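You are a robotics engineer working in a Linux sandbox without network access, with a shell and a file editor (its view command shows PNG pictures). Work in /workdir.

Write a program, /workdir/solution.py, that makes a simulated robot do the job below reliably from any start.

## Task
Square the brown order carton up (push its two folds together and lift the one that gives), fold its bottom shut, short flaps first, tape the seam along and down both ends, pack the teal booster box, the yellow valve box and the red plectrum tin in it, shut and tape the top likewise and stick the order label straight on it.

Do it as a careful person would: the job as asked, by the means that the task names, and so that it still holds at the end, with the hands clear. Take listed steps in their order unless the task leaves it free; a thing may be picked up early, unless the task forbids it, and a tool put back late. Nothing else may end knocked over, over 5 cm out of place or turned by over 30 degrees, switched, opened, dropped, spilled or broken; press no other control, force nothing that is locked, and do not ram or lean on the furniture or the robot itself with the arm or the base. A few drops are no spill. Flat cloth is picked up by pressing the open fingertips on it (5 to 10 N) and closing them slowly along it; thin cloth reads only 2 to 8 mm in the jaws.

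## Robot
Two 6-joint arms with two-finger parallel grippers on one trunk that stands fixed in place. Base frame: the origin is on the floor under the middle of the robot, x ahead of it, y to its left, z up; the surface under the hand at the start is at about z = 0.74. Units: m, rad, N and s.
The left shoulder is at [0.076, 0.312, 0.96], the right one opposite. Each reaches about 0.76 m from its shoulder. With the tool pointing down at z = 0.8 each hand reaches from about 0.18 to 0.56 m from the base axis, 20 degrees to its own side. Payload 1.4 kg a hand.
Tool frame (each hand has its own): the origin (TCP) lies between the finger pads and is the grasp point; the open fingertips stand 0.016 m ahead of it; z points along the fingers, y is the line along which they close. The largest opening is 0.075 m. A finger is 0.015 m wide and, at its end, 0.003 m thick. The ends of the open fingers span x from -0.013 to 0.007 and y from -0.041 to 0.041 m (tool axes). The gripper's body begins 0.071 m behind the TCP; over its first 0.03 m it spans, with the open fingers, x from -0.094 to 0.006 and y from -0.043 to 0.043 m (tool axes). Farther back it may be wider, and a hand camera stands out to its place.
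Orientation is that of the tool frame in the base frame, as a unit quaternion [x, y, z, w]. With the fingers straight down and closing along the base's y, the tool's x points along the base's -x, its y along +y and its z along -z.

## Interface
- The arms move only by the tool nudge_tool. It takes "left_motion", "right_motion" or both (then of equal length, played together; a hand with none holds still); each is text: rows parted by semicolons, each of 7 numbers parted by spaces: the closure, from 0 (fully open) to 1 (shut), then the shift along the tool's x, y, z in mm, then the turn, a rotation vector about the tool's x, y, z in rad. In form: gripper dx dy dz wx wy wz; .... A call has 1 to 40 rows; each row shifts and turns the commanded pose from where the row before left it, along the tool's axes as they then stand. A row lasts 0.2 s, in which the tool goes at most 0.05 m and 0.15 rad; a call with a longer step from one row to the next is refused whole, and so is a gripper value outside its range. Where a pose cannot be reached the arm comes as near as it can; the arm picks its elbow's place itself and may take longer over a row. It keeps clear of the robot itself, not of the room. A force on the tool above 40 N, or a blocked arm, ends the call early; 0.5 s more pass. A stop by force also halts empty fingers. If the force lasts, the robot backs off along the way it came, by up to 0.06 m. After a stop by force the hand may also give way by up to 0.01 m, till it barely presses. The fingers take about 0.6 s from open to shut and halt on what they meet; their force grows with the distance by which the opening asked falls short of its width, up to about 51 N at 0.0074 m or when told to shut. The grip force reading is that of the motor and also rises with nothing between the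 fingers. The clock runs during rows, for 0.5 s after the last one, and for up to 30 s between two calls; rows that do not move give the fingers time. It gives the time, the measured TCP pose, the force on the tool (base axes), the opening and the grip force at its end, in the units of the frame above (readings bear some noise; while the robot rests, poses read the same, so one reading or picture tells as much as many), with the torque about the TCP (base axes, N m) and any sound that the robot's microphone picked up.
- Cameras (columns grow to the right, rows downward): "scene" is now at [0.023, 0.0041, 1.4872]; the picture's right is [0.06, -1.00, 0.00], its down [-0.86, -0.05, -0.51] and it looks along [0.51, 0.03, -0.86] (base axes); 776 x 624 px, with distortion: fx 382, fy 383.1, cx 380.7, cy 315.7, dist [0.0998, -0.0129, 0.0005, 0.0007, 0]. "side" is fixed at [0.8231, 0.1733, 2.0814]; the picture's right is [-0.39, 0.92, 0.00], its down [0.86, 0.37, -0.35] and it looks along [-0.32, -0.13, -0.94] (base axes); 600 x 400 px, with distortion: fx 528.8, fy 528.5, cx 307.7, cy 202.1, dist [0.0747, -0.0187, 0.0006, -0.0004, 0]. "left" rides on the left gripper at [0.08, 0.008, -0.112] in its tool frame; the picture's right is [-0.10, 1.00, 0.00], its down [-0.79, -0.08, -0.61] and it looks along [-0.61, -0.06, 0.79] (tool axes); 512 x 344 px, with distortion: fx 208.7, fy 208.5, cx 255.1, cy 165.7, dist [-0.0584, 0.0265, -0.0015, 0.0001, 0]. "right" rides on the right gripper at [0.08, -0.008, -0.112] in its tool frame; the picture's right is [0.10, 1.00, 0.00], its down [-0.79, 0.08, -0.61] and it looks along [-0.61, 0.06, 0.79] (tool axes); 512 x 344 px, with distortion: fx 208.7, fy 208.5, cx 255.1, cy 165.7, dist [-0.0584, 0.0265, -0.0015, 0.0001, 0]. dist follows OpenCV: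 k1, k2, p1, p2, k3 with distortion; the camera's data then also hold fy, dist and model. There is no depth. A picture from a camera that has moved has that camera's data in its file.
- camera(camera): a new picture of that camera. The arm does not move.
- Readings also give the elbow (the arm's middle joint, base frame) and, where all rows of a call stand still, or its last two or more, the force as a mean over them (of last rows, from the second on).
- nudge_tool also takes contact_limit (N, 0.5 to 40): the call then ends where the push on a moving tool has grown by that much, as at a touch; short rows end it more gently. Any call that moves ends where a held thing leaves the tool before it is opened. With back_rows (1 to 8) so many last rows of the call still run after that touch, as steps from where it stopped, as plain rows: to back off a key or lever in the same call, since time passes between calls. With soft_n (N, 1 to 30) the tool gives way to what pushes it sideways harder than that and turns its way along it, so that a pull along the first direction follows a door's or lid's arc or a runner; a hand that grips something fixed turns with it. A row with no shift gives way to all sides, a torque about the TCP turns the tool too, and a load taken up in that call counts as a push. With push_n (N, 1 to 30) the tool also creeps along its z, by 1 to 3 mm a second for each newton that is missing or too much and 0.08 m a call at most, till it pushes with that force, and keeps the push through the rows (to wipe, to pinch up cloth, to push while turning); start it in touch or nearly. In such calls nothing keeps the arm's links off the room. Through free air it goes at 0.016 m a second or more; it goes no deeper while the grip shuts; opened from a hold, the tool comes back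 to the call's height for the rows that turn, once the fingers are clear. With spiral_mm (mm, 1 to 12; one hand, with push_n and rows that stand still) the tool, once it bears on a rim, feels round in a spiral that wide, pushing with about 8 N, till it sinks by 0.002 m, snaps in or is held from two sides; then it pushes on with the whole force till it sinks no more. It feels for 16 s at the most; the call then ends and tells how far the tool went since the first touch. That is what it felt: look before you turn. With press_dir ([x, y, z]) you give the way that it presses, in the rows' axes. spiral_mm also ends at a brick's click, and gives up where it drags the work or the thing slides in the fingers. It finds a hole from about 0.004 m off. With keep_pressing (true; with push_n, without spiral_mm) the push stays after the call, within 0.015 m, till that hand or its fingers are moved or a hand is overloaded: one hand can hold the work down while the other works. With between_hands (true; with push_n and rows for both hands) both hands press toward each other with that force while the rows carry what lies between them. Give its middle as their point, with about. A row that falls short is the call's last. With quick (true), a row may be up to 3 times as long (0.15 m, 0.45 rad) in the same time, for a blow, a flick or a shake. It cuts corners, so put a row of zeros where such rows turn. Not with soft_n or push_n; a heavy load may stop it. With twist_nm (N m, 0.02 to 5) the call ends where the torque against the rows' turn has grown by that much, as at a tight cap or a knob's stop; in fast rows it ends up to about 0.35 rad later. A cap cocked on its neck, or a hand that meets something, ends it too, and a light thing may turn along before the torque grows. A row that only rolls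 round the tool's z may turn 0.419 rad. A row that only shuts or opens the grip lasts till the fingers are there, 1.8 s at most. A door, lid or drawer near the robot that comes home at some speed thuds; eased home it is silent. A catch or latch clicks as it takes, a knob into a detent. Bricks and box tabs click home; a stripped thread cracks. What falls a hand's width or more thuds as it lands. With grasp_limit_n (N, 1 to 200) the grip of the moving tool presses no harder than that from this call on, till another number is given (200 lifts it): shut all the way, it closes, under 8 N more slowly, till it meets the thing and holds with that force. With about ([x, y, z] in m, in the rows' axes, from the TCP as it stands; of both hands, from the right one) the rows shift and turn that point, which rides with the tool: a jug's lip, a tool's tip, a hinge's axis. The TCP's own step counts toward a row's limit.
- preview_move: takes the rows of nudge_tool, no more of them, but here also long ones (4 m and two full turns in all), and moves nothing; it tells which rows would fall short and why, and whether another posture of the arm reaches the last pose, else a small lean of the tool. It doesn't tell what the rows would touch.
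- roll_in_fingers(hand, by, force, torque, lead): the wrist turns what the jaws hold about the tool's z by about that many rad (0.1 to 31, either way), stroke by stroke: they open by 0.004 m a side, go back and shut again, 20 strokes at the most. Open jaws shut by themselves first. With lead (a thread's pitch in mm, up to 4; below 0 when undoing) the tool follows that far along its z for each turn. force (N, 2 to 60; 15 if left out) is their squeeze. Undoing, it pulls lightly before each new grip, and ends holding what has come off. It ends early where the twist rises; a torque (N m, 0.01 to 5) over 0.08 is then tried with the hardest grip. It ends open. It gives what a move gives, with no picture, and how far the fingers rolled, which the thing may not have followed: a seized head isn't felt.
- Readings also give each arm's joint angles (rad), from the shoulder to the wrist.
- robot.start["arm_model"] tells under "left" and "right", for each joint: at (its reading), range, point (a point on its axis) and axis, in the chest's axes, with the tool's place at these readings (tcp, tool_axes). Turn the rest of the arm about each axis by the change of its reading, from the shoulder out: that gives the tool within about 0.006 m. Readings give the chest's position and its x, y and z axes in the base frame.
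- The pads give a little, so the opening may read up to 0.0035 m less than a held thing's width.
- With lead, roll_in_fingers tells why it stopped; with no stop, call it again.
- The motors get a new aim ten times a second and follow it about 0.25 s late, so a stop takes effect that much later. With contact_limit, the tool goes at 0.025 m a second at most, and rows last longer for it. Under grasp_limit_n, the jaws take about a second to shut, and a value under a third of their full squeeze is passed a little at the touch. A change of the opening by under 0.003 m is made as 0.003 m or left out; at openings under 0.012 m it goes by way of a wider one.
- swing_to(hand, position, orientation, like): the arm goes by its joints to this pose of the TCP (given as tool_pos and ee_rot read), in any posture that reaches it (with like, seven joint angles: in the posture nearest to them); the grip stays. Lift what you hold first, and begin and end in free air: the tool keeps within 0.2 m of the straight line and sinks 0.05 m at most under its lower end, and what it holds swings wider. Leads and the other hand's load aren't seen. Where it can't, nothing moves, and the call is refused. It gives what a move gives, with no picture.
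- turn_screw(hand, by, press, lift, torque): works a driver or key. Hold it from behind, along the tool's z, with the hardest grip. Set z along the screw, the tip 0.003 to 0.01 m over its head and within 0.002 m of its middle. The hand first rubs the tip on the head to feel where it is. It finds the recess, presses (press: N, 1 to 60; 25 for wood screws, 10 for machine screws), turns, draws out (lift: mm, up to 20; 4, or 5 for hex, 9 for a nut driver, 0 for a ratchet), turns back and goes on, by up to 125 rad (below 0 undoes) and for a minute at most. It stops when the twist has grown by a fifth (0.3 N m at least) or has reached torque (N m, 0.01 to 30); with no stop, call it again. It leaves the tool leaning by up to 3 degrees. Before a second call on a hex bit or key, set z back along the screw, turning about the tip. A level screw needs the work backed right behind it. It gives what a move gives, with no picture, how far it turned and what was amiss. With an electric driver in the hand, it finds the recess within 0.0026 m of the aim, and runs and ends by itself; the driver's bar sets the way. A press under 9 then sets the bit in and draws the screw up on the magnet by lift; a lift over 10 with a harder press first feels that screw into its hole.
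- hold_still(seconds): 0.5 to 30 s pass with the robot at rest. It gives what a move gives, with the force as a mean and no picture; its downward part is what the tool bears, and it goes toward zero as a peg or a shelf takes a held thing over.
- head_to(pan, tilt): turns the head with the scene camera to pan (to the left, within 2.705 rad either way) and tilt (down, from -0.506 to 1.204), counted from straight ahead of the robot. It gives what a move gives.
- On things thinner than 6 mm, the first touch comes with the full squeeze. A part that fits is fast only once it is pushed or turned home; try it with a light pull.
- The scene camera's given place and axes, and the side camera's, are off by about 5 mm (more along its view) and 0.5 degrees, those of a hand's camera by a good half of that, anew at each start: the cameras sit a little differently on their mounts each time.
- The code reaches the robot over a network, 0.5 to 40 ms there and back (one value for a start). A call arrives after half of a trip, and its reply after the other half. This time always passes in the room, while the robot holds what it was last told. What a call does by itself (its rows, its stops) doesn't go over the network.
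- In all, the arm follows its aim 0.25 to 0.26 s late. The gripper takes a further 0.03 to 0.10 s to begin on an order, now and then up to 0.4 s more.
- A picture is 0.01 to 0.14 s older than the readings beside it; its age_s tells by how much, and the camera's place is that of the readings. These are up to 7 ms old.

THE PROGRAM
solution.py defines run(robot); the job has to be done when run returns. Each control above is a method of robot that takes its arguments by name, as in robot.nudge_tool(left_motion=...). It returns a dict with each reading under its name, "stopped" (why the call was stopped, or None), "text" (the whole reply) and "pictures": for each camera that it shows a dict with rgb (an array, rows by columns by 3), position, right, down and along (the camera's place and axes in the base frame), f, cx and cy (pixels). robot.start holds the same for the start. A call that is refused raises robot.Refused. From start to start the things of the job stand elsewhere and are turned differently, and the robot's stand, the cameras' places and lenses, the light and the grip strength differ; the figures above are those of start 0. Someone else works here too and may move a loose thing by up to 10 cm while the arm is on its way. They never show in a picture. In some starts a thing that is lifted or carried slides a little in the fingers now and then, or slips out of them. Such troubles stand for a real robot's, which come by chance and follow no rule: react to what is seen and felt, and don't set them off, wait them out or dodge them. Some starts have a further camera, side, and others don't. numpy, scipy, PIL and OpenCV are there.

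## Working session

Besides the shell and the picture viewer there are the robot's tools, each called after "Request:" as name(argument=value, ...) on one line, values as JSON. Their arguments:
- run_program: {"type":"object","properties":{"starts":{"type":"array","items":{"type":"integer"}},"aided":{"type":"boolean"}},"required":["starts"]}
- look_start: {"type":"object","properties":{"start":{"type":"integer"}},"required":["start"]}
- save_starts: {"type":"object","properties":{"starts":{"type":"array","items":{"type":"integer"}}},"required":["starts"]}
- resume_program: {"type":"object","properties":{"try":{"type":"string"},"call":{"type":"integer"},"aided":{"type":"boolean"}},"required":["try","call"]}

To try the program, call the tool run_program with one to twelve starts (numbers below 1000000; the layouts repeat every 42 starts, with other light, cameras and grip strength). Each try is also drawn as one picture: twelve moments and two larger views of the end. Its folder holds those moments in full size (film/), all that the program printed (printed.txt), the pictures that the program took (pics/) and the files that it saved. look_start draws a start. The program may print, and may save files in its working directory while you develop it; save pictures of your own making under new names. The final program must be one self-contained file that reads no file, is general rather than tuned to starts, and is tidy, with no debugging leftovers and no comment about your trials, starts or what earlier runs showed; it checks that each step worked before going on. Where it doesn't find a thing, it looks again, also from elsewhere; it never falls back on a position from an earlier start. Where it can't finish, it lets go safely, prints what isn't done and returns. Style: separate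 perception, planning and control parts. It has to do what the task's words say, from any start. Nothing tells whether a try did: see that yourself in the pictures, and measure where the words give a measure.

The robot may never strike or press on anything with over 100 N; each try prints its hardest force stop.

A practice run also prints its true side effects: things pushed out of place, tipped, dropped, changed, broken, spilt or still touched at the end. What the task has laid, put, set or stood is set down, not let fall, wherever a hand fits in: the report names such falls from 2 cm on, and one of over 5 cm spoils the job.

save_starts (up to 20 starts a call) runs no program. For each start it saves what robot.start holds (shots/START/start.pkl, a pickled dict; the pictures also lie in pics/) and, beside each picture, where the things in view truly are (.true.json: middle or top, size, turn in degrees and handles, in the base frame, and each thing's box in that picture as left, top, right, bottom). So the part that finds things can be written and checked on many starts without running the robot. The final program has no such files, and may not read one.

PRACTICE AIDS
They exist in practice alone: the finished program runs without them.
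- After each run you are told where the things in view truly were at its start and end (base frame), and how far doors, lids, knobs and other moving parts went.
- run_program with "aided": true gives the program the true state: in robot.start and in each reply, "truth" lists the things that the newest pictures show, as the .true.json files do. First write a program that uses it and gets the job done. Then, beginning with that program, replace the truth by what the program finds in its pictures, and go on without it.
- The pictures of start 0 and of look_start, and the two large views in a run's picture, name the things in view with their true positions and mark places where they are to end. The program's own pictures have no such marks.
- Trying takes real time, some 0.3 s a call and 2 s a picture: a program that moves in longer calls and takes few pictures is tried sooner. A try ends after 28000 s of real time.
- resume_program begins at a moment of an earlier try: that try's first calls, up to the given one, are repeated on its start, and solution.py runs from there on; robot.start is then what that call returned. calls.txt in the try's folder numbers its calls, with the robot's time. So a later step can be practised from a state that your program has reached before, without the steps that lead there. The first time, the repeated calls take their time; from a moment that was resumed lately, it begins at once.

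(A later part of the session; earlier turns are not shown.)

```bash
cd /workdir; cat dev/steps.py dev/eyes_true.py
```

```text
# ======================================================================================
# Control
# ======================================================================================
def expect(condition, trouble):
    if not condition:
        raise Failed(trouble)


class Job:
    def __init__(self, robot):
        self.robot, self.arms = robot, Arms(robot)
        self.eyes = Eyes(robot, self.arms)
        self.room = self.spot = self.gun_home = self.gun = self.carton = self.flaps = None
        self.level = BOTTOM_UP

    def steps(self):
        shut = [self.fold_short_flaps, self.fold_long_flaps, self.tape]
        return [self.survey, self.straighten_blank, self.square_up, self.stand_up, *shut, self.turn_over, self.pack, *shut,
                self.put_gun_back, self.stick_label]

    def withdraw(self, *hands):
        self.arms.relax()
        self.arms.swing(**{h: resting(h) for h in hands or HANDS})

    def look_at_carton(self, expected=None):
        self.carton, self.flaps = self.eyes.carton(self.carton if expected is None else expected, self.level)

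    def survey(self):
        self.robot.head_to(pan=0.0, tilt=1.04)
        self.withdraw()
        self.gun_home = self.gun = self.eyes.gun()
        self.room = self.eyes.survey().plus(at(self.eyes.label(), FEEDER_OUTLINE))
        self.spot = plan_work_spot(self.crowded_room())

    def crowded_room(self):
        return self.room.plus(at(self.gun, GUN_OUTLINE))

    # ---------------------------------------------------------------- setting the carton up
    def drag(self, start, end, spots, pull, press):
        arms, drag = self.arms, Drag(start, end, spots)
        arms.opening.update(left=0, right=0)
        arms.swing(**drag.goals(0, up=0.07))
        arms.both([drag.goals(0, up=0.012)], step=0.02)
        arms.both([drag.goals(0, press=2), drag.goals(0, press)], step=0.008)
        arms.both([drag.goals(done, press, pull) for done in np.linspace(0, 1, 7)], step=0.01, rest=1)
        arms.both([drag.goals(1, press=3), drag.goals(1, up=0.01), drag.goals(1, up=0.07)], step=0.02)
        self.withdraw()

    def straighten_blank(self):
        for _ in range(3):
            self.carton = self.eyes.blank()
            target = plan_blank_spot(self.crowded_room(), self.carton)
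            if near(self.carton, target, 0.008, 3):
                return
            self.drag(self.carton, target, {'left': np.array([-0.05, 0, 0.0105]), 'right': np.array([0.19, 0, 0.0135])}, 1.8, 5)
        self.carton = self.eyes.blank()

    def square_up(self):
        arms, plan = self.arms, Squaring(self.carton)
        arms.opening.update(left=0, right=plan.OPENING)
        arms.swing(left=plan.stop(back=0.012, up=0.09), right=plan.beside(0.018, 0.09))
        arms.move(left=plan.stop(back=0.012, up=0.015), right=plan.beside(0.018, 0.015), step=0.02)
        arms.move(left=plan.stop(press=1, back=0.012), right=plan.beside(0.018, -0.003, press=2.5), step=0.008, rest=1)
        rise = arms.miss('right', plan.PAD)[2]
        say('rise', rise)
        arms.move(left=plan.stop(3, 4), right=[plan.beside(0.018, rise + 0.002), plan.beside(0, rise)], step=0.008)
        for angle, force in plan.PUSHES:
            arms.both([plan.push(angle, force, rise)], step=0.008)
            peek(angle)
        arms.move(left=plan.stop(3, 4), right=plan.straddle(90, press=2), step=0.008)
        peek('straddle')
        shift = plan_shift(self.crowded_room(), self.carton, self.spot)
        if shift:
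            arms.move(left=plan.stop(2, up=0.015), step=0.01)
            plan = Squaring(self.carton @ pose(shift * X))
            arms.move(left=plan.stop(4, up=0.015), right=plan.straddle(90), step=0.01)
        arms.move(right=plan.straddle(95, press=6), step=0.01)
        arms.move(left=[plan.stop(back=0.02, up=0.025), plan.stop(back=0.14, up=0.2)])
        peek('left off')
        arms.move(right=[plan.straddle(angle, press=5) for angle in (110, 125, 135)], step=0.01)
        peek('over')
        arms.wait(9)
        arms.move(right=[plan.straddle(angle, torque=0.1).shifted(0.012 * Z) for angle in (125, 110, 95)], step=0.01)
        arms.shift(right=0.05 * (Z + plan.along), step=0.02)
        self.withdraw()
        self.carton, angle = self.eyes.tube(plan.C)
        expect(80 < angle < 102, 'the carton did not stay square')

    def stand_up(self):
        arms, tube = self.arms, self.carton
        end = shifted(crosswise(self.room, self.spot), 0.01 * X)
        before = shifted(standing_up(tube, end, 0, 0), -0.012 * Z)
        arms.opening['right'] = JAWS
        arms.swing(right=shifted(before, 0.06 * Z - 0.07 * tube[:3, 1]))
        arms.move(right=[shifted(before, -0.06 * tube[:3, 1]), before], step=0.015)
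        arms.opening['right'] = 0
        arms.move(right=standing_up(tube, end, 0, 0), step=0.004, rest=2)
        say('width', arms.width('right'))
        arms.move(right=[standing_up(tube, end, done, 0.015) for done in np.linspace(0.1, 1, 10)], step=0.025, spin=0.1)
        arms.move(right=standing_up(tube, end, 1, -0.004), step=0.008)
        arms.jaws(right=0.04)
        arms.shift(right=0.06 * Z - 0.05 * Y, step=0.015)
        self.withdraw('right')
        self.look_at_carton(end)

    def turn_carton(self, target, within=0.012):
        """By the flap, with the left hand."""
        arms, lift = self.arms, 0.003 * Z * (self.level == BOTTOM_UP)
        for _ in range(3):
            if near(self.carton, target, within, 5):
                return
            way = [flap_pinch(blend(self.carton, target, done), self.level) for done in np.linspace(0, 1, 8)]
            arms.opening['left'] = 0.05
            arms.swing(left=shifted(way[0], 0.08 * Z))
            arms.move(left=way[0], step=0.015)
            arms.jaws(left=0, rest=2)
            say('width', arms.width('left'))
            arms.move(left=[shifted(T, lift) for T in way] + way[-1:], step=0.02, spin=0.08, rest=1)
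            arms.jaws(left=0.05)
            arms.shift(left=0.08 * Z)
            self.withdraw('left')
            self.look_at_carton(target)

    # ---------------------------------------------------------------- shutting an end
    def fold_short_flaps(self):
        arms = self.arms
        self.turn_carton(crosswise(self.room, self.spot), within=0.025)
        deepest = 140 if self.level == BOTTOM_UP else 120

        def press(angle, force=0.0, off=0.0):
            return press_short_flaps(self.carton, self.level, angle, force, off)

        arms.opening.update(left=0.04, right=0.04)
        clear = {h: goal.shifted(0.05 * Z) for h, goal in press(0, off=0.04).items()}
        arms.swing(**clear)
        arms.both([press(0, off=0.03)])
        arms.both([press(0, 3), press(25, 3)], step=0.008)
        arms.both([press(50, 3), press(75, 3), press(100, 5), press(deepest, 6)], step=0.01)
        peek('deep')
        arms.wait(8)
        arms.both([press(90, off=0.005), press(70, off=0.05)], step=0.015)
        arms.move(**clear)
        self.withdraw()
        self.look_at_carton()
        expect(min(self.flaps['ends'].values()) > 60, 'a short flap did not stay folded')

    def fold_long_flaps(self):
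        self.turn_carton(self.spot)
        self.arms.opening.update(left=0, right=0)
        for hand in ('right', 'left'):
            self.fold_long_flap(hand)
        expect(min(self.flaps['flanks'].values()) > 40, 'a long flap did not stay folded')

    def feel_walls(self, plan):
        """The fingertips are not quite where they are read: clasping the carton tells by how much."""
        self.arms.both([plan.walls(off=0.02)], step=0.02)
        self.arms.both([plan.walls(4, off=-0.006)], step=0.008, rest=2)
        for hand in HANDS:
            plan.play[hand] += self.arms.miss(hand) @ plan.inward[hand] + 0.006
        peek('walls'); say('play', *plan.play.values())

    def fold_long_flap(self, hand):
        arms, plan = self.arms, LongFlap(self.carton, self.level, hand, 53 * (hand == 'left'))
        clear = plan.walls(off=0.055, up=0.08)
        arms.swing(**clear)
        self.feel_walls(plan)
        arms.both([plan.walls(off=0.014), plan.goals(0, off=0.014), plan.goals(0, 1)], step=0.012)
        shift = 0.0
        for angle, force in plan.PUSHES:
            arms.both([plan.goals(angle, force, shift=shift)], step=0.008, rest=1)
            shift = arms.miss(plan.other) @ plan.inward[hand]
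            fpeek(angle, plan)
        arms.wait(9)
        arms.both([plan.goals(65, off=0.005, shift=shift), plan.goals(35, off=0.03)], step=0.015)
        arms.move(**clear)
        self.withdraw()
        self.look_at_carton()

    # ---------------------------------------------------------------- the tape gun
    def take_gun(self, grip):
        arms = self.arms
        arms.opening['right'] = 0.06
        arms.swing(right=shifted(self.gun @ grip, 0.12 * Z))
        arms.move(right=self.gun @ grip, step=0.02, rest=1)
        arms.jaws(right=0, rest=2)
        say('width', arms.width('right'))
        arms.load['right'] = (GUN_WEIGHT, at(inv(grip), GUN_BALANCE))

    def lay_gun(self, target, grip):
        arms = self.arms
        arms.move(right=shifted(target @ grip, 0.025 * Z), step=0.02, spin=0.08)
        arms.move(right=target @ grip, step=0.008)
        arms.load['right'] = (0.0, ZERO)
        arms.move(right=target @ grip, rest=1)
        arms.jaws(right=0.06)
        arms.shift(right=0.1 * Z)
        self.withdraw('right')
        self.gun = self.eyes.gun(target)

    def move_gun(self, target):
        self.take_gun(CARRY)
        self.arms.move(right=shifted(self.gun @ CARRY, 0.025 * Z), step=0.015)
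        self.lay_gun(target, CARRY)

    def put_gun_back(self):
        self.move_gun(self.gun_home)
        expect(near(self.gun, self.gun_home, 0.03, 15), 'the tape gun is not back in its place')

    def tape(self):
        arms, parking = self.arms, plan_parking(self.room, self.gun_home, self.spot)
        if not near(self.gun, parking, 0.04, 10):
            self.move_gun(parking)
        self.take_gun(TAPING)
        lane, wall, top = Lane(self.carton, self.level, TAPING), END + ROLLER_RADIUS, ROLLER_RADIUS
        arms.move(right=shifted(self.gun @ TAPING, (self.level + 0.03) * Z), step=0.02)
        arms.opening['left'] = 0.065
        arms.swing(left=lane.over_both_flaps(0.08), right=lane.gun(-0.16, 0.01, 20, aside=0.12), step=0.025)
        arms.move(left=[lane.over_both_flaps(0.035, 4), lane.over_both_flaps(0.015, 10), lane.over_both_flaps(0, 16)], step=0.008)
        arms.move(right=lane.gun(-0.155, -TAIL, 3), step=0.015, rest=1)
        gpeek('ready', lane)
        arms.sounds.clear()
        arms.move(right=[lane.gun(-wall, -TAIL, 2, 2), lane.gun(-wall, -TAIL, 2, 6)], step=0.008, rest=1)
        arms.move(right=[lane.gun(-wall, -0.045, 2, 6, 2), lane.gun(-wall, -0.025, 2, 6, 2)], step=0.008)
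        gpeek('wall', lane)
        arms.move(right=[lane.gun(-wall, -0.008, 2, 2, 2), lane.gun(-wall, 0.004, 3, 1, 2), lane.gun(-wall + 0.004, top + 0.003, 4, 0.8, 1)], step=0.006)
        gpeek('rim', lane)
        arms.move(right=[lane.gun(-END + 0.008, top + 0.002, 7, 1, -4), lane.gun(-0.08, top, 10, 1, -6), lane.gun(-0.025, top, 10, 1, -6)], step=0.008)
        gpeek('top', lane)
        expect('rip' in arms.sounds, 'the tape did not take')
        arms.move(left=[lane.over_both_flaps(0, 8), lane.over_both_flaps(0.025)], step=0.01)
        arms.opening['left'] = 0
        arms.move(left=[lane.over_both_flaps(0.03).shifted(-0.1 * lane.across), lane.beside_the_tape(0.03)])
        arms.move(left=[lane.beside_the_tape(0.005), lane.beside_the_tape(0, 18)], step=0.01)
        arms.move(right=[lane.gun(0.04, top, 20, 1, -6), lane.gun(0.09, top, 32, 1, -6), lane.gun(0.108, top, 45, 1, -4)], step=0.008, spin=0.05)
        gpeek('top end', lane)
        arms.move(right=[lane.gun(END + top * sin(a), top * cos(a), 46 + a / 15, -4 * sin(a), -3 * cos(a) - sin(a)) for a in (0, 30, 60, 90)]
                  + [lane.gun(wall, -TAIL, 52, -4.5, -1)], step=0.008)
        gpeek('down', lane)
        for lean in (42, 32, 22):
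            if 'snap' not in arms.sounds:
                arms.move(right=lane.gun(wall, -TAIL, lean, -4), step=0.008, spin=0.05, rest=1)
        gpeek('cut', lane)
        expect('snap' in arms.sounds, 'the tape was not cut')
        arms.move(right=[lane.gun(wall + 0.025, -TAIL, 30), lane.gun(wall + 0.025, 0.05, 25)], step=0.012)
        arms.move(left=[lane.beside_the_tape(0), lane.beside_the_tape(0.04), lane.beside_the_tape(0.07).shifted(-0.08 * lane.across)], step=0.02)
        arms.move(right=lane.gun(-0.05, 0.06, 25, aside=0.1), step=0.025)
        arms.swing(left=resting('left'), right=shifted(parking @ TAPING, self.level * Z), step=0.025)
        self.lay_gun(parking, TAPING)
        self.look_at_carton()
        expect(min(self.flaps['flanks'].values()) > 82, 'the tape does not hold the flaps')

    # ---------------------------------------------------------------- turning over and packing
    def turn_over(self):
        arms, plan = self.arms, Flip(self.carton)
        arms.opening.update(left=0, right=0)
        arms.swing(**plan.clasp(plan.RISE[0][0], 0.2, off=0.05))
        self.feel_walls(plan)
        for s, z in plan.RISE:
            arms.both([plan.clasp(s, z, 4.5)], step=0.008, rest=1)
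            peek('rise')
        arms.wait(1.5)
        for s, z in plan.SINK:
            arms.both([plan.clasp(s, z, 4.5)], step=0.008, rest=1)
            peek('sink')
        arms.both([plan.clasp(*plan.SINK[-1], off=0.025)], step=0.012)
        arms.both([plan.clasp(plan.SINK[-1][0], 0.2, off=0.06)])
        self.withdraw()
        self.level = UPRIGHT
        self.look_at_carton()

    def pack(self):
        self.turn_carton(plan_packing_spot(self.crowded_room(), self.carton))
        for name in Packing.PLACES:
            self.pack_item(name)

    def pack_item(self, name):
        arms, plan = self.arms, Packing(name, self.eyes.item(name), self.carton)
        way = plan.way_in()
        arms.opening['left'] = min(JAWS, plan.size[1] + 0.025)
        arms.swing(left=plan.raised(plan.pick[2, 3] + 0.09))
        arms.move(left=[shifted(plan.pick, 0.05 * Z), plan.pick], step=0.02, rest=1)
        arms.jaws(left=0, rest=2)
        width = arms.width('left')
        say(name, 'width', width, 'tilt', plan.tilt)
        arms.load['left'] = (1.0, plan.held[:3, 3])
        arms.move(left=shifted(plan.pick, 0.06 * Z), step=0.015)
        arms.move(left=plan.raised(way[0][2, 3]))
        arms.swing(left=way[0])
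        arms.move(left=way[1:3], step=0.02)
        arms.move(left=way[3:], step=0.01, rest=1)
        peek('down')
        arms.load['left'] = (0.0, ZERO)
        arms.jaws(left=width + 0.012, rest=2)
        arms.move(left=way[-2::-1], step=0.02)
        ipeek()
        self.withdraw('left')
        self.look_at_carton()

    # ---------------------------------------------------------------- the label
    def stick_label(self):
        arms, plan = self.arms, plan_labelling(self.crowded_room(), self.eyes.label(), self.carton)
        say('plan', plan.C[:2, 3], yaw_of(plan.C), plan.roll, plan.swivel, plan.cost())
        for _ in range(2):
            if not near(self.carton, plan.C, 0.012, 4):
                top = UPRIGHT + BOARD / 2
                self.drag(self.carton, plan.C, {'left': np.array([-0.07, 0.05, top]), 'right': np.array([0.05, -0.05, top])}, 2.5, 7)
                self.look_at_carton(plan.C)
        plan.C, way = self.carton, plan.way_to_pinch()
        arms.opening.update(left=0, right=0.04)
        arms.swing(right=way[0])
        arms.move(right=way[1:], step=0.012, rest=1)
        arms.jaws(right=0, rest=2)
        peek('pinch'); say('width', arms.width('right'))
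        arms.move(right=[plan.pinch(*stage) for stage in plan.PEEL], step=0.006)
        arms.swing(right=plan.lay(42, 0.04), step=0.02)
        ipeek('right')
        arms.move(right=[plan.lay(slope) for slope in (42, 30, 18, 8, 4)], step=0.006, rest=1)
        arms.swing(left=plan.press(0.01, up=0.05))
        arms.move(left=[plan.press(0.01, up=0.01), plan.press(0.01, 6)], step=0.01, rest=1)
        arms.jaws(right=0.012, rest=2)
        arms.move(right=plan.lay(4, 0.012, 0.04), step=0.005)
        arms.move(right=plan.lay(4, 0.08, 0.06))
        self.withdraw('right')
        arms.move(left=[plan.press(along, 5) for along in (0.05, -0.055)], step=0.012, rest=1)
        arms.move(left=[plan.press(-0.055), plan.press(-0.055, up=0.07)])
        self.withdraw()
        ipeek('scene')


class Eyes:
    def __init__(self, robot, arms):
        self.robot, self.arms, self.seen = robot, arms, {}

    def _look(self, cam='scene'):
        self.reply = self.robot.camera(camera=cam)
        self.T = truth(self.reply); self.seen.update(self.T)
        LOG.append(dict(t=self.arms.state['t'], tag=TAG[0], truth=self.T, shot=self.reply['pictures'][cam], state={k:v for k,v in self.arms.state.items() if k not in('pictures','text','truth')}))
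        c = self.T.get('C', {})
        print('   look', self.arms.state['t'], c.get('centre'), c.get('yaw'), c.get('tilt'), ' '.join('%s%s=%.0f' % (k.split()[1][0], k.split()[2][0], v['now']) for k, v in sorted(self.T.items()) if k.startswith('C ') and 'now' in v and abs(v['now']) > 2.5 and k not in ('C back wall', 'C right wall')))
        return self.T

    def survey(self):
        self._look(); picture = Picture(self.reply['pictures']['scene'])
        edge = find_table_edge(picture)
        return Room(edge, find_clutter(picture, edge))

    def blank(self):
        c = self._look()['C']; return flat_pose(*c['centre'][:2], c['yaw'])

    def tube(self, expected):
        T = self._look(); c = T['C']
        return flat_pose(*c['centre'][:2], c['yaw']), T['C left wall']['now'] if 'C left wall' in T else 180 - T['C back wall']['now']

    def carton(self, expected, level):
        T = self._look(); c = T['C']; yaw = yaw_of(expected) + wrap(c['yaw'] - yaw_of(expected), 180)
        middle = np.array(c['centre']) + .0768 * heading(yaw + 90)
        if 'C back wall' in T: middle = (np.array(c['centre']) + T['C back wall']['centre']) / 2
        end = 'bottom' if level == BOTTOM_UP else 'top'
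        self.known.update({k: v['now'] for k, v in T.items() if 'now' in v})
        a = lambda w: self.known.get('C %s %s flap' % (w, end), 0)
        ok = abs(c['tilt'] - 90) < 8 and abs(c['centre'][2] - TABLE - level + .0515) < .012
        if not ok: raise Failed('carton not standing')
        return flat_pose(*middle[:2], yaw), dict(ends=dict(left=a('left'), right=a('right')), flanks=dict(left=a('back'), right=a('front')))

    known = {}

    def gun(self, expected=None):
        g = self._look().get('red tape gun') or self._look('right')['red tape gun']
        return flat_pose(*g['handles'][0][:2], g['yaw'], GUN_LEVEL)

    def label(self):
        l = self._look().get('order label') or self.seen['order label']
        return flat_pose(*l['centre'][:2], l['yaw'] + 90, LABEL_LEVEL)

    def item(self, name):
        t = self._look().get(name) or self._look('left')[name]
        return flat_pose(*t['centre'][:2], t['yaw'], t['centre'][2])
```

```bash
cd /workdir; cat dev/hooks.py dev/vision.py dev/mk3.py dev/ed.py dev/lg3.py dev/mont.py
```

```text
import pickle, time, traceback
np.set_printoptions(precision=3, suppress=True, linewidth=200)
LOG=[]; TAG=['']; JOB=[None]
def _logged(f):
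    def g(s,*a,**k):
        if f.__name__=='_play':
            for h,p in a[0].items():
                m=min(p,key=lambda g:solve(h,g.T)[1]); q,v=solve(h,m.T)
                if v<0: print('  ! reach',h,round(v,3),q,'t',s.state['t'])
        r=f(s,*a,**k)
        extra=s.state['stopped'] or s.state['text'].split('t: ')[0]
        if extra: print('  !',s.state['t'],extra[:200])
        LOG.append(dict(t=s.state['t'],step=TAG[0],goal={h:(g.T,g.wrench) for h,g in s.goal.items()},aim=dict(s.aim),state={k:v for k,v in s.state.items() if k not in('pictures','truth')}))
        return r
    return g
Arms._play=_logged(Arms._play); Arms.wait=_logged(Arms.wait)
_sw=Arms._swing_by_robot
def _sw2(s,h,T): print('  ! swing_to',h,s.state['t'],apart(s.pose(h),T)); _sw(s,h,T)
Arms._swing_by_robot=_sw2
def truth(rep):
    T={t['name'].replace('brown order carton','C'):t for t in rep.get('truth',[])}
    if hasattr(Eyes,'known'): Eyes.known.update({k:v['now'] for k,v in T.items() if 'now' in v})
    return T
def say(*a): print('  ',*[round(float(v),4) if isinstance(v,float) else v for v in a])
def flapstr(T): return ' '.join('%s%s=%.0f'%(k.split()[1][0],k.split()[2][0],v['now']) for k,v in sorted(T.items()) if k.startswith('C ') and 'now' in v and abs(v['now'])>2.5 and k not in('C back wall','C right wall'))
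def peek(tag,cam='scene'):
    A=JOB[0].arms; T={}
    if any(p in TAG[0] for p in PEEK): T=truth(A.robot.camera(camera=cam))
    c=T.get('C',{})
    print('  ',tag,A.state['t'],*([c.get('centre'),c.get('yaw'),c.get('tilt'),flapstr(T)] if T else []),'miss',*[(A.miss(h)*1000).round().astype(int) for h in HANDS],'F',*[A.force(h).round().astype(int) for h in HANDS]); return T
def gpeek(tag,lane):
    A=JOB[0].arms; F=np.array([lane.travel,lane.across,Z]); G=A.pose('right')@inv(lane.grip); T={}
    if any(p in TAG[0] for p in PEEK): T=truth(A.robot.camera(camera='scene'))
    g=T.get('red tape gun'); c=T.get('C',{})
    print('  ',tag,A.state['t'],'roller',(F@(at(G,ROLLER)-lane.top)*1000).round(),'lam %.0f'%np.degrees(np.arctan2(-G[:3,0]@lane.travel,-G[2,0])),'F',(F@A.force('right',lane.roller)).round(1),'L',(F@A.force('left')).round(),*([ 'gunerr',None if not g else (F@(np.array(g['centre'])-at(G,[.094,.017,0]))*1000).round(),c.get('centre'),c.get('yaw'),flapstr(T)] if T else []),sorted(set(A.sounds)))
def fpeek(tag,plan):
    A=JOB[0].arms; T={}; I=inv(shifted(plan.C,plan.level*Z))
    if any(p in TAG[0] for p in PEEK):
        T=truth(A.robot.camera(camera='scene'))
    c=T.get('C',{})
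    print('  ',tag,A.state['t'],*([(at(I,c['centre'])*1000).round(),c.get('yaw'),c.get('tilt'),flapstr(T)] if T else []),*[x for h in HANDS for x in (h[0].upper(),(at(I,A.tip(h))*1000).round().astype(int),(I[:3,:3]@A.miss(h)*1000).round().astype(int),(I[:3,:3]@A.force(h)).round().astype(int))])
def ipeek(cam='left'):
    J=JOB[0]; T=truth(J.robot.camera(camera=cam))
    for k,t in T.items():
        if k.endswith(('box','tin','order label')):
            p=at(inv(J.carton),t['centre'])
            if abs(p[1])<.12: print('     ',k,(p*1000).round(),round(wrap(t['yaw']-yaw_of(J.carton),180)),t['tilt'],t['foot_top_z'])
if hasattr(Eyes,'known'):
    def expect(c,t):
        if not c:
            print('  EXPECT',t)
            if 'flap' not in t: raise Failed(t)
def freeze(o):
    if isinstance(o,Goal): return ('#Goal',o.T,o.wrench)
    if isinstance(o,dict): return {k:freeze(v) for k,v in o.items()}
    if isinstance(o,Room): return ('#Room',o.edge,o.clutter.astype(np.float16))
    return o
def thaw(o):
    if isinstance(o,dict): return {k:thaw(v) for k,v in o.items()}
    if isinstance(o,tuple) and len(o) and isinstance(o[0],str) and o[0]=='#Goal': return Goal(o[1],o[2][:3],ZERO,o[2][3:])
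    if isinstance(o,tuple) and len(o) and isinstance(o[0],str) and o[0]=='#Room': return Room(o[1],o[2].astype(float))
    return o
SKIP=('robot','state','arms','eyes','reply','T','picture')
def snapshot(job): return pickle.dumps([freeze({k:v for k,v in o.__dict__.items() if k not in SKIP}) for o in (job,job.arms,job.eyes)])
def run(robot):
    job=Job(robot); JOB[0]=job; first=0
    if RESUME:
        first=RESUME[0]
        for o,d in zip((job,job.arms,job.eyes),pickle.loads(RESUME[1])): o.__dict__.update(thaw(d))
    t0=time.time()
    try:
        for i,step in list(enumerate(job.steps()))[first:LAST+1]:
            TAG[0]='%d:%s'%(i,step.__name__); print(TAG[0],job.arms.state['t'],'real %.0f'%(time.time()-t0))
            LOG.append(dict(t=job.arms.state['t'],index=i,snap=snapshot(job)))
            step()
        LOG.append(dict(t=job.arms.state['t'],index=i+1,snap=snapshot(job)))
        print('END',job.arms.state['t'],'real %.0f'%(time.time()-t0))
    except Failed as e: print('FAILED',TAG[0],e)
    except Exception: print(traceback.format_exc()[-900:])
    finally: pickle.dump(LOG,open('log.pkl','wb'))


# ======================================================================================
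# Perception
# ======================================================================================
class Picture:
    """A camera's picture and the geometry that it was taken with."""

    def __init__(self, shot):
        self.rgb = np.ascontiguousarray(shot['rgb'])
        self.position = np.array(shot['position'], float)
        self.axes = np.column_stack([shot['right'], shot['down'], shot['along']])
        self.focal = np.array([shot['f'], shot.get('fy', shot['f'])])
        self.centre = np.array([shot['cx'], shot['cy']])
        self.dist = np.array(shot.get('dist', np.zeros(5)), float)

    def project(self, points):
        local = (points - self.position) @ self.axes
        depth = np.maximum(local[..., 2], 1e-3)
        x, y = np.clip(local[..., 0] / depth, -2, 2), np.clip(local[..., 1] / depth, -2, 2)
        k1, k2, p1, p2, k3 = self.dist
        r2 = x * x + y * y
        gain = 1 + r2 * (k1 + r2 * (k2 + r2 * k3))
        bent = np.stack([x * gain + 2 * p1 * x * y + p2 * (r2 + 2 * x * x), y * gain + p1 * (r2 + 2 * y * y) + 2 * p2 * x * y], -1)
        return bent * self.focal + self.centre

    def plan_view(self, xs, ys, level):
        """The colours that the points of a level grid have in the picture; rows go with x, columns with y."""
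        grid = np.stack(np.meshgrid(xs, ys, [level], indexing='ij'), -1)[:, :, 0]
        pixels = self.project(grid).astype(np.float32)
        return cv2.remap(self.rgb, pixels[..., 0], pixels[..., 1], cv2.INTER_LINEAR).astype(np.float32)


def find_table_edge(picture):
    """How far ahead the table begins: the farthest strong step from dark to light that runs all along."""
    xs = np.arange(0.14, 0.42, 0.002)
    light = np.log(picture.plan_view(xs, np.arange(-0.45, 0.25, 0.004), TABLE)[..., 0] + 10)
    steps = np.median(light[6:] - light[:-6], axis=1)
    strong = np.flatnonzero(steps > 0.5 * steps.max())
    return xs[3 + strong[-1]] - 0.004


def find_clutter(picture, edge):
    """Points round whatever stands on the table and is less brown than it."""
    xs, ys = np.arange(edge + 0.015, 0.75, 0.004), np.arange(-0.33, 0.40, 0.004)
    colours = cv2.blur(picture.plan_view(xs, ys, TABLE), (3, 3))
    blueness = (colours[..., 2] + 3) / (colours[..., 0] + 3)
    other = (blueness > 1.45 * np.percentile(blueness, 30)).astype(np.uint8)
    other = cv2.morphologyEx(other, cv2.MORPH_OPEN, np.ones((3, 3), np.uint8))
    rows, columns = np.nonzero(other - cv2.erode(other, np.ones((3, 3), np.uint8)))
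    return np.column_stack([xs[rows], ys[columns]])
"""mk3.py [true] [last=N] [peek=a,b] [from=RUN[_startS]:INDEX] : dev build of solution.py"""
import sys,pickle,glob
o=dict(a.split('=') if '=' in a else (a,1) for a in sys.argv[1:]); extra='RESUME=None\n'
if 'from' in o:
    run,i=o['from'].split(':'); d=glob.glob('/workdir/runs/%s*'%run); assert len(d)==1,d; d=d[0]
    l=[l for l in pickle.load(open(d+'/log.pkl','rb')) if l.get('index')==int(i)][0]
    calls=[c.split() for c in open(d+'/calls.txt') if c[0].isdigit()]
    c=min([c for c in calls if c[3]!='camera'],key=lambda c:abs(float(c[1])-l['t']))
    extra='RESUME=(%d,%r)\n'%(int(i),l['snap']); print('resume',d.split('/')[-1],'call',c[0],c[1],l['t'])
extra+='LAST=%s; PEEK=%r\n'%(o.get('last',99),[p for p in o.get('peek','').split(',') if p])
parts=['core','things','vision']+(['eyes_true'] if 'true' in o else ['eyes'])+['plan','moves','steps','hooks']
open('/workdir/solution.py','w').write(''.join(open('/workdir/dev/%s.py'%f).read() for f in parts)+extra)
def sub(f,a,b,n=1):
    f='/workdir/dev/'+f+'.py'; s=open(f).read(); assert s.count(a)>=1,(f,a); open(f,'w').write(s.replace(a,b) if n==0 else s.replace(a,b,n))
def between(f,a,b,new):
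    f='/workdir/dev/'+f+'.py'; s=open(f).read(); i=s.index(a); j=s.index(b,i) if b else len(s); open(f,'w').write(s[:i]+new+s[j:])
def add(f,new): open('/workdir/dev/'+f+'.py','a').write(new)
"""lg3.py RUN t0 t1 [x y yaw [z]] : goals and tips in a frame"""
import sys,glob,pickle
exec(''.join(open('/workdir/dev/'+f+'.py').read() for f in ('core','things')))
np.set_printoptions(precision=1,suppress=True,linewidth=200)
d=glob.glob('/workdir/runs/%s*'%sys.argv[1])[0]; a=[float(v) for v in sys.argv[2:]]
C=flat_pose(*a[2:]) if len(a)>2 else np.eye(4); I=inv(C)
class R: pass
for l in pickle.load(open(d+'/log.pkl','rb')):
    if 'aim' in l and a[0]<=l['t']<=a[1]:
        out=['%.1f'%l['t']]
        for h in HANDS:
            s=l['state']; T=pose(s[h+'_tool_pos'],Rotation.from_quat(s[h+'_ee_rot']).as_matrix()); G,w=l['goal'][h]
            out+=[h[0].upper(),(at(I@G,NAIL)*1000).round().astype(int),'is',(at(I@T,NAIL)*1000).round().astype(int),'aim',((at(I@l['aim'][h],NAIL)-at(I@T,NAIL))*1000).round().astype(int),'w%.0f'%(s[h+'_width']*1000)]
        print(*out)
import sys,cv2,glob,numpy as np,os
def mont(files,cols,scale,out,flip=True,crop=None):
    ims=[]
    for f in files:
        im=cv2.imread(f)
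        if flip and ('_left' in f or '_right' in f): im=im[::-1,::-1]
        if crop: im=im[crop[1]:crop[3],crop[0]:crop[2]]
        im=cv2.resize(im,None,fx=scale,fy=scale,interpolation=cv2.INTER_CUBIC if scale>1 else cv2.INTER_AREA)
        cv2.putText(im,os.path.basename(f)[:-4],(4,14),0,0.5,(0,255,255),1); ims.append(im)
    H=max(i.shape[0] for i in ims);W=max(i.shape[1] for i in ims)
    rows=(len(ims)+cols-1)//cols; o=np.zeros((rows*H,cols*W,3),np.uint8)
    for k,i in enumerate(ims): o[k//cols*H:k//cols*H+i.shape[0],k%cols*W:k%cols*W+i.shape[1]]=i
    cv2.imwrite(out,o)
if __name__=='__main__':
    crop=None; a=sys.argv[1:]
    if a[0].startswith('c='): crop=[int(v) for v in a[0][2:].split(',')]; a=a[1:]
    mont(a[2:],int(a[0]),float(a[1]),'/workdir/tmp/a.png',crop=crop)
```

```bash
cd /workdir; python3 dev/mk3.py true peek=turn_over
```

```text
(no output)
```

Request:
run_program(starts=[33,3,21], aided=true)

```text
start 33: the program ran to its end; ended at 368 s after 170 calls; force stops 0; side effects: none; picture: runs/066_start33/film.png
truly, at the start (base frame, m): brown order carton middle [0.425, -0.006, 0.742], turned -67.0 degrees; teal booster box middle [0.346, 0.263, 0.765], turned -91.0 degrees; brown order carton inside top [0.384, -0.023, 0.818], turned -67.0 degrees; yellow valve box middle [0.429, 0.262, 0.764], turned -91.0 degrees; red plectrum tin middle [0.511, 0.261, 0.755], turned -91.0 degrees; order label middle [0.712, -0.219, 0.815], turned -103.0 degrees; cress seedling middle [0.25, -0.72, 0.913], turned 80.0 degrees; order tray middle [0.428, 0.262, 0.746], turned -91.0 degrees; brown order carton left bottom flap middle [0.334, -0.007, 0.748], turned to 0.0 degrees (shut 90.0, open 0.0); brown order carton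 left wall middle [0.412, 0.027, 0.748], turned to 2.0 degrees (shut 90.0, open 0.0); red tape gun middle [0.496, -0.372, 0.769], turned 0.0 degrees; brown order carton front bottom flap middle [0.344, -0.041, 0.742], turned to 0.0 degrees (shut 90.0, open 0.0); brown order carton left top flap middle [0.49, 0.06, 0.748], turned to 0.0 degrees (shut 90.0, open 0.0); brown order carton right bottom flap middle [0.42, -0.209, 0.744], turned to -0.0 degrees (shut 90.0, open 0.0); brown order carton back bottom flap middle [0.402, -0.179, 0.751], turned to 0.0 degrees (shut 90.0, open 0.0); brown order carton front top flap middle [0.507, 0.029, 0.742], turned to 0.0 degrees (shut 90.0, open 0.0)
truly, at the end (base frame, m): brown order carton middle [0.422, -0.119, 0.853], turned 40.0 degrees; teal booster box middle [0.345, 0.263, 0.765], turned -91.0 degrees; brown order carton inside top [0.51, -0.104, 0.857], turned 40.0 degrees; yellow valve box middle [0.417, 0.271, 0.764], turned -91.0 degrees; red plectrum tin middle [0.51, 0.261, 0.755], turned -91.0 degrees; order label middle [0.712, -0.219, 0.815], turned -103.0 degrees; cress seedling middle [0.25, -0.72, 0.913], turned 80.0 degrees; kitchen scale tare button middle [0.544, 0.545, 0.899], slid to -0.0 (shut 0.0, open 0.002); order tray middle [0.427, 0.262, 0.746], turned -91.0 degrees; red tape gun middle [0.525, -0.409, 0.769], turned 40.0 degrees; brown order carton front bottom flap middle [0.484, -0.133, 0.855], turned to 90.2 degrees (shut 90.0, open 0.0); brown order carton left bottom flap middle [0.505, -0.106, 0.927], turned to 96.0 degrees (shut 90.0, open 0.0); brown order carton front top flap middle [0.366, -0.051, 0.853], turned to 0.4 degrees (shut 90.0, open 0.0); brown order carton left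 wall middle [0.478, -0.073, 0.965], turned to 87.4 degrees (shut 90.0, open 0.0); kitchen scale middle [0.63, 0.6, 0.889], turned -90.0 degrees
truly, parts that move: brown order carton left bottom flap turns from 90 (shut) to 0 (open) degrees: 0 at the start, 0 to 161.9 on the way, 96 at the end; brown order carton left wall turns from 90 (shut) to 0 (open) degrees: 2 at the start, 2 to 135 on the way, 87.4 at the end; brown order carton front bottom flap turns from 90 (shut) to 0 (open) degrees: 0 at the start, -1.1 to 90.5 on the way, 90.2 at the end; brown order carton left top flap turns from 90 (shut) to 0 (open) degrees: 0 at the start, -1 to 4 on the way, -0.5 at the end; brown order carton right bottom flap turns from 90 (shut) to 0 (open) degrees: -0 at the start, -0 to 160.5 on the way, 95.3 at the end; brown order carton back bottom flap turns from 90 (shut) to 0 (open) degrees: 0 at the start, -19.3 to 90.5 on the way, 90.3 at the end; brown order carton front top flap turns from 90 (shut) to 0 (open) degrees: 0 at the start, -0.5 to 8 on the way, 0.4 at the end; kitchen scale tare button slides from 0 (shut) to 2 (open) mm: -0 at the start, -0 to -0 on the way, -0 at the end
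. -22.] ['rip', 'snap']
   cut 305.9 roller [114.   4. -49.] lam 54 F [-2.8  0.4  0.2] L [ -2.   2. -22.] ['rip', 'snap']
  ! swing_to right 320.9 (np.float64(0.045534441362673275), np.float64(2.7976010537244402))
   look 333.4 [0.444, -0.113, 0.866] -42.0 90 fb=90
   look 333.4 [0.444, -0.113, 0.866] -42.0 90 fb=90
  EXPECT the tape does not hold the flaps
7:turn_over 333.4 real 376
  ! reach left -0.899 [ 0.18   1.407  0.244  1.673  0.16  -0.685] t 333.4
  ! swing_to left 339.5 (np.float64(0.15922497164916444), np.float64(5.774765693686339))
  ! reach left -0.558 [ 0.222  1.597  0.244  1.219  0.158 -0.418] t 339.5
  ! reach left -0.499 [ 0.232  1.598  0.244  1.159  0.159 -0.358] t 341.4
   walls 343.2 [0.472, -0.139, 0.876] -32.0 94 bb=90 bt=7 fb=90 lb=97 lw=87 rb=97 miss [-66  22 -47] [ 18 -11  14] F [-9 -1 -3] [ 3  7 -2]
   play 0.0338 0.0097
  ! reach left -0.27 [ 0.271  1.608  0.244  0.919  0.169 -0.125] t 343.2
   rise 344.7 [0.485, -0.138, 0.883] -33.0 98 bb=90 bt=16 fb=90 lb=97 lw=87 rb=97 miss [-33  25 -52] [ 27 -15  22] F [-12  -3  -4] [ 3  8 -3]
  ! reach left -0.156 [0.301 1.606 0.244 0.769 0.182 0.03 ] t 344.7
   rise 347.1 [0.477, -0.126, 0.932] -56.0 106 bb=90 bt=12 fb=90 lb=97 lw=87 rb=97 miss [  9  13 -34] [ 18 -10  22] F [-11  -1  -1] [ 4  8 -4]
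   rise 348.9 [0.473, -0.121, 0.958] -75.0 116 bb=90 bt=13 fb=90 lb=97 lw=87 rb=97 miss [  7  12 -37] [14 -8 23] F [-10  -2   1] [ 5  9 -4]
  ! reach left -0.008 [ 0.28   1.281  0.49   0.949  0.172 -0.073] t 348.9
   rise 350.4 [0.472, -0.145, 0.937] -175.0 125 bb=90 bt=8 fb=90 lw=87 rb=97 miss [ 11  12 -33] [ 5 -3 12] F [-14   0  -2] [ 5  7 -2]
  ! reach left -0.0 [ 0.28   1.279  0.519  0.923  0.172 -0.073] t 352.5
   sink 353.8 [0.472, -0.145, 0.93] -177.0 123 bb=90 bt=9 fb=90 lw=87 rb=96 miss [ 10  12 -21] [ 5 -3 22] F [-14   0  -6] [ 6  8 -4]
   sink 355.2 [0.456, -0.129, 0.931] -174.0 123 bb=90 bt=9 fb=90 lw=87 rb=96 miss [ 14  13 -10] [ 1  5 36] F [-10  -4  -2] [ 7  7 -7]
   sink 357.4 [0.456, -0.113, 0.921] -131.0 120 bb=90 bt=8 fb=90 lb=97 lw=87 rb=96 miss [ 10  11 -21] [ 9  1 37] F [-14   0  -2] [ 7  9 -7]
   sink 359.2 [0.458, -0.101, 0.922] -127.0 120 bb=90 bt=8 fb=90 lb=96 lw=87 rb=95 miss [14 10 -7] [24 -1 63] F [-11  -2  -1] [  7  11 -10]
  ! reach left -0.403 [ 0.135  1.398  0.244  1.939  0.174 -0.946] t 360.4
  ! reach left -0.4 [ 0.117  1.378  0.244  1.936  0.205 -0.918] t 362.1
   look 367.5 [0.422, -0.119, 0.853] 40.0 87 fb=90 lb=96 lw=87
FAILED 7:turn_over carton not standing

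start 3: the program ran to its end; ended at 52 s after 29 calls; force stops 0; side effects: none; picture: runs/066_start3/film.png
truly, at the start (base frame, m): brown order carton middle [0.385, 0.058, 0.742], turned -97.0 degrees; teal booster box middle [0.318, 0.26, 0.765], turned -21.0 degrees; brown order carton inside top [0.34, 0.063, 0.818], turned -97.0 degrees; yellow valve box middle [0.348, 0.337, 0.764], turned -21.0 degrees; red plectrum tin middle [0.378, 0.413, 0.755], turned -21.0 degrees; order label middle [0.618, -0.114, 0.815], turned -111.0 degrees; brown order carton back bottom flap middle [0.279, -0.081, 0.751], turned to 0.0 degrees (shut 90.0, open 0.0); brown order carton back wall middle [0.367, -0.091, 0.751], turned to 178.0 degrees (shut 90.0, open 0.0); brown order carton front bottom flap middle [0.296, 0.068, 0.742], turned to 0.0 degrees (shut 90.0, open 0.0); brown order carton left bottom flap middle [0.304, 0.102, 0.748], turned to 0.0 degrees (shut 90.0, open 0.0); brown order carton left wall middle [0.389, 0.093, 0.748], turned to 2.0 degrees (shut 90.0, open 0.0); order tray middle [0.348, 0.336, 0.746], turned -21.0 degrees; brown order carton back top flap middle [0.456, -0.101, 0.751], turned to 0.0 degrees (shut 90.0, open 0.0); brown order carton front top flap middle [0.473, 0.048, 0.742], turned to 0.0 degrees (shut 90.0, open 0.0); brown order carton left top flap middle [0.473, 0.083, 0.748], turned to 0.0 degrees (shut 90.0, open 0.0); red tape gun middle [0.446, -0.3, 0.769], turned 0.0 degrees
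truly, at the end (base frame, m): brown order carton middle [0.409, 0.205, 0.752], turned -100.0 degrees; teal booster box middle [0.331, 0.374, 0.765], turned -6.0 degrees; brown order carton inside top [0.365, 0.208, 0.83], turned -100.0 degrees; yellow valve box middle [0.358, 0.419, 0.764], turned -6.0 degrees; red plectrum tin middle [0.372, 0.464, 0.755], turned -6.0 degrees; order label middle [0.618, -0.114, 0.815], turned -111.0 degrees; cress seedling middle [0.2, -0.62, 0.913], turned 80.0 degrees; order tray middle [0.346, 0.374, 0.746], turned -17.0 degrees; brown order carton left bottom flap middle [0.331, 0.254, 0.762], turned to 0.2 degrees (shut 90.0, open 0.0); brown order carton front bottom flap middle [0.322, 0.22, 0.754], turned to 0.1 degrees (shut 90.0, open 0.0); kitchen scale tare button middle [0.494, 0.645, 0.899], slid to -0.0 (shut 0.0, open 0.002); brown order carton left wall middle [0.415, 0.239, 0.761], turned to 2.0 degrees (shut 90.0, open 0.0); red tape gun middle [0.446, -0.3, 0.769], turned 0.0 degrees; heated propagator lamp switch middle [0.48, -0.714, 0.885], turned to -0.0 degrees (shut 0.0, open 48.0); brown order carton left top flap middle [0.499, 0.224, 0.76], turned to -0.1 degrees (shut 90.0, open 0.0); heated propagator middle [0.32, -0.86, 1.069], turned 180.0 degrees
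truly, parts that move: brown order carton back bottom flap turns from 90 (shut) to 0 (open) degrees: 0 at the start, -0.1 to 0 on the way, -0.1 at the end; brown order carton back wall turns from 90 (shut) to 0 (open) degrees: 178 at the start, 177.8 to 178 on the way, 178 at the end; brown order carton front bottom flap turns from 90 (shut) to 0 (open) degrees: 0 at the start, -0.1 to 0.1 on the way, 0.1 at the end; brown order carton left bottom flap turns from 90 (shut) to 0 (open) degrees: 0 at the start, 0 to 0.2 on the way, 0.2 at the end; brown order carton left wall turns from 90 (shut) to 0 (open) degrees: 2 at the start, 2 to 2.2 on the way, 2 at the end; brown order carton back top flap turns from 90 (shut) to 0 (open) degrees: 0 at the start, -0.5 to 0.1 on the way, -0.5 at the end; brown order carton front top flap turns from 90 (shut) to 0 (open) degrees: 0 at the start, -0.1 to 0.6 on the way, 0.6 at the end; brown order carton left top flap turns from 90 (shut) to 0 (open) degrees: 0 at the start, -0.1 to 0.1 on the way, -0.1 at the end
0:survey 0.0 real 0
   look 5.4 [0.385, 0.058, 0.742] -97.0 0 
   look 5.4 [0.385, 0.058, 0.742] -97.0 0 
   look 5.4 [0.385, 0.058, 0.742] -97.0 0 
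1:straighten_blank 5.4 real 8
   look 5.4 [0.385, 0.058, 0.742] -97.0 0 
2:square_up 5.4 real 11
   rise -0.0021
   2 15.8 miss [-2 -8  1] [-1  1  0] F [-1 -8 -2] [ 1 10  0]
   12 17.1 miss [-2 -9  2] [ 2  1 -2] F [ -2 -13  -2] [ 2 15  1]
   14 18.2 miss [ -2 -11   2] [ 2  2 -2] F [ -3 -19  -2] [ 2 21  0]
   25 19.6 miss [ -2 -10   2] [ 1 -4 -4] F [ -3 -17  -2] [ 2 21 -2]
   35 20.9 miss [-1 -7  1] [  0 -14  -8] F [ -2 -12  -2] [ 2 18 -3]
   50 22.5 miss [-1 -4  1] [ -2 -31 -14] F [ -2 -10  -4] [ 2 19 -5]
   65 24.0 miss [0 0 0] [-17 -53 -24] F [-2 -9 -5] [ 3 20 -5]
   80 25.6 miss [1 7 0] [-31 -78 -28] F [-1 -9 -7] [ 3 22 -8]
   straddle 27.0 miss [ 6 18 -1] [-46 -93 -39] F [-1 -8 -8] [ 4 23 -6]
  ! 33.0 stopped in row 8 (right hand): the held thing left the tool; the commanded pose is now the measured one
   left off 33.0 miss [0 0 0] [0 0 0] F [0 0 0] [0 0 0]
   over 35.5 miss [0 0 0] [ 5 18  8] F [0 0 0] [ 0 -1 -9]
  ! 47.3 stopped in row 7 (right hand): the held thing left the tool; the commanded pose is now the measured one
   look 52.0 [0.409, 0.205, 0.752] -100.0 3 
  EXPECT the carton did not stay square
FAILED 2:square_up the carton did not stay square

start 21: the program ran to its end; ended at 714 s after 315 calls; force stops 0; side effects: mo carton back top is still touched; mo gun is still touched; mo carton front top is still touched; picture: runs/066_start21/film.png
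truly, at the start (base frame, m): brown order carton middle [0.385, 0.046, 0.742], turned -110.0 degrees; teal booster box middle [0.486, 0.321, 0.765], turned 95.0 degrees; brown order carton inside top [0.343, 0.061, 0.818], turned -110.0 degrees; yellow valve box middle [0.403, 0.314, 0.764], turned 95.0 degrees; red plectrum tin middle [0.321, 0.307, 0.755], turned 95.0 degrees; order label middle [0.603, -0.09, 0.815], turned -109.0 degrees; order tray middle [0.404, 0.314, 0.746], turned 95.0 degrees; cress seedling middle [0.2, -0.62, 0.913], turned 80.0 degrees; brown order carton left bottom flap middle [0.317, 0.108, 0.748], turned to 0.0 degrees (shut 90.0, open 0.0); red tape gun middle [0.446, -0.3, 0.769], turned 0.0 degrees; brown order carton front bottom flap middle [0.302, 0.076, 0.742], turned to 0.0 degrees (shut 90.0, open 0.0); brown order carton left wall middle [0.397, 0.079, 0.748], turned to 2.0 degrees (shut 90.0, open 0.0); brown order carton right top flap middle [0.403, -0.157, 0.744], turned to -0.0 degrees (shut 90.0, open 0.0); brown order carton left top flap middle [0.477, 0.05, 0.748], turned to 0.0 degrees (shut 90.0, open 0.0); brown order carton right wall middle [0.323, -0.128, 0.744], turned to 2.0 degrees (shut 90.0, open 0.0); heated propagator warmth selector middle [0.4, -0.721, 0.894], turned to 0.0 degrees (shut 0.0, open 150.0)
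truly, at the end (base frame, m): brown order carton middle [0.288, 0.049, 0.792], turned 143.0 degrees; teal booster box middle [0.508, 0.321, 0.765], turned 91.0 degrees; brown order carton inside top [0.334, 0.11, 0.748], turned 143.0 degrees; yellow valve box middle [0.285, 0.098, 0.767], turned -30.0 degrees; red plectrum tin middle [0.367, 0.051, 0.758], turned -29.0 degrees; order label middle [0.603, -0.09, 0.815], turned -109.0 degrees; brown order carton right wall middle [0.247, 0.176, 0.792], turned to 92.0 degrees (shut 90.0, open 0.0); brown order carton right bottom flap middle [0.276, 0.152, 0.745], turned to 89.7 degrees (shut 90.0, open 0.0); red tape gun middle [0.454, 0.017, 0.986], turned -65.0 degrees; brown order carton back top flap middle [0.366, 0.144, 0.82], turned to 127.6 degrees (shut 90.0, open 0.0); brown order carton right top flap middle [0.246, 0.177, 0.877], turned to -1.4 degrees (shut 90.0, open 0.0); brown order carton front bottom flap middle [0.311, 0.079, 0.742], turned to 90.0 degrees (shut 90.0, open 0.0); brown order carton front top flap middle [0.288, 0.049, 0.881], turned to 0.1 degrees (shut 90.0, open 0.0); brown order carton back bottom flap middle [0.361, 0.138, 0.742], turned to 90.0 degrees (shut 90.0, open 0.0); brown order carton back wall middle [0.384, 0.168, 0.792], turned to 88.0 degrees (shut 90.0, open 0.0); brown order carton left bottom flap middle [0.396, 0.065, 0.745], turned to 89.7 degrees (shut 90.0, open 0.0)
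truly, parts that move: brown order carton left bottom flap turns from 90 (shut) to 0 (open) degrees: 0 at the start, 0 to 161.2 on the way, 89.7 at the end; brown order carton front bottom flap turns from 90 (shut) to 0 (open) degrees: 0 at the start, 0 to 90.5 on the way, 90 at the end; brown order carton left wall turns from 90 (shut) to 0 (open) degrees: 2 at the start, 2 to 135 on the way, 92 at the end; brown order carton right top flap turns from 90 (shut) to 0 (open) degrees: -0 at the start, -6.5 to 2.6 on the way, -1.4 at the end; brown order carton left top flap turns from 90 (shut) to 0 (open) degrees: 0 at the start, -0.8 to 0.1 on the way, -0.7 at the end; brown order carton right wall turns from 90 (shut) to 0 (open) degrees: 2 at the start, 2 to 135 on the way, 92 at the end; heated propagator warmth selector turns from 0 (shut) to 150 (open) degrees: 0 at the start, 0 to 0 on the way, 0 at the end; kitchen scale tare button slides from 0 (shut) to 2 (open) mm: -0 at the start, -0 to -0 on the way, -0 at the end
792] 96.0 90 
   width 0.0024
   look 546.8 [0.298, 0.052, 0.792] 96.0 90 
   deep 560.7 miss [-7  5  9] [  4 -25   2] F [  2   0 -16] [  1   2 -10]
   look 580.0 [0.302, -0.013, 0.792] 98.0 90 
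  EXPECT a short flap did not stay folded
10:fold_long_flaps 580.0 real 654
   width 0.0024
   look 598.3 [0.345, -0.017, 0.792] 144.0 90 bt=6
   walls 607.9 miss [10  0  8] [12 -2 23] F [-2 -5 -4] [ 5 12 -2]
   play 0.0002 0.011
   8 612.2 L [ 2 61 22] [  2 -17   7] [ 3  1 -3] R [ 10 -43  85] [10 17 31] [-1 -3  2]
   18 613.3 L [ 1 60 22] [  1 -18   7] [ 3  1 -3] R [  8 -53  73] [ 8 14 19] [-1 -6  3]
   30 614.5 L [ 1 59 22] [  1 -19   7] [ 3  1 -3] R [  7 -43  66] [ 7 14 15] [-1 -4  2]
   42 615.6 L [ 1 60 25] [  1 -19  10] [ 4  2 -4] R [  8 -36  58] [ 8 12 14] [ 0  7 -4]
   55 617.0 L [ 2 60 25] [  2 -18  10] [ 4  2 -4] R [  8 -30  45] [ 8 10 12] [ 0  9 -9]
   70 618.3 L [ 3 62 23] [  3 -16   8] [ 3  3 -3] R [  6 -32  22] [6 2 2] [  0   6 -10]
   82 619.5 L [ 4 64 22] [  4 -14   7] [ 3  4 -3] R [  7 -34   8] [ 7 -4 -1] [  0   5 -11]
   90 620.4 L [ 4 65 22] [  4 -14   7] [ 3  5 -3] R [  7 -32   7] [ 7 -4  6] [  0   7 -17]
   look 639.9 [0.337, -0.027, 0.792] 145.0 90 bt=8
   walls 649.2 miss [13 -1  9] [12 -2 20] F [-1 -6 -4] [ 5 11 -2]
   play -0.0008 0.0117
   8 653.1 L [ 6 69 64] [ 6 -3  9] [ 3 -3 -3] R [ 15 -52   1] [15 14 18] [-1  6  1]
   18 654.1 L [ 8 72 59] [ 8 -4  4] [-1 -4 -3] R [ 18 -49   1] [18 18 18] [-1  5  2]
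   30 655.3 L [ 9 68 56] [9 0 5] [ 1 -5 -4] R [ 18 -49   1] [18 18 18] [-1  4  2]
   42 656.5 L [ 2 55 40] [ 2 -3 -3] [ 2 -4 -5] R [ 18 -49   2] [18 18 19] [-1  4  1]
   55 657.7 L [ 1 47 30] [ 1 -4 -3] [ 1 -4 -6] R [ 18 -49   2] [18 18 19] [-1  3  1]
   70 659.0 L [ 2 39 15] [ 2 -6 -5] [ 1 -2 -7] R [ 17 -49   2] [17 18 19] [-1  1  1]
   82 660.2 L [ 3 38  3] [ 3 -6 -6] [ 1 -1 -8] R [ 17 -49   2] [17 18 19] [-1  0  1]
   90 661.1 L [ 2 38 -6] [ 2 -5 -8] [  0   0 -10] R [ 17 -49   2] [17 18 19] [-1  0  1]
   look 680.3 [0.355, -0.01, 0.792] 151.0 90 bt=57
  EXPECT a long flap did not stay folded
11:tape 680.3 real 759
   width 0.0218
   ready 704.7 roller [-163.   -8.  -29.] lam 3 F [-0.3 -5.5 -5.2] L [ 2. -0. -9.] ['rip', 'snap']
   wall 708.2 roller [-87.  -8.  -5.] lam -5 F [ 3.  -3.  -2.2] L [-1. -0. -7.] []
   rim 710.5 roller [-120.  -14.   38.] lam 2 F [-0.4 -2.9 -3.1] L [-0. -0. -7.] []
   top 714.3 roller [-53.  41. -14.] lam 10 F [ 2.7 -4.7 -5.7] L [-2. -0. -6.] []
  EXPECT the tape did not take
FAILED 11:tape the tape did not take
```

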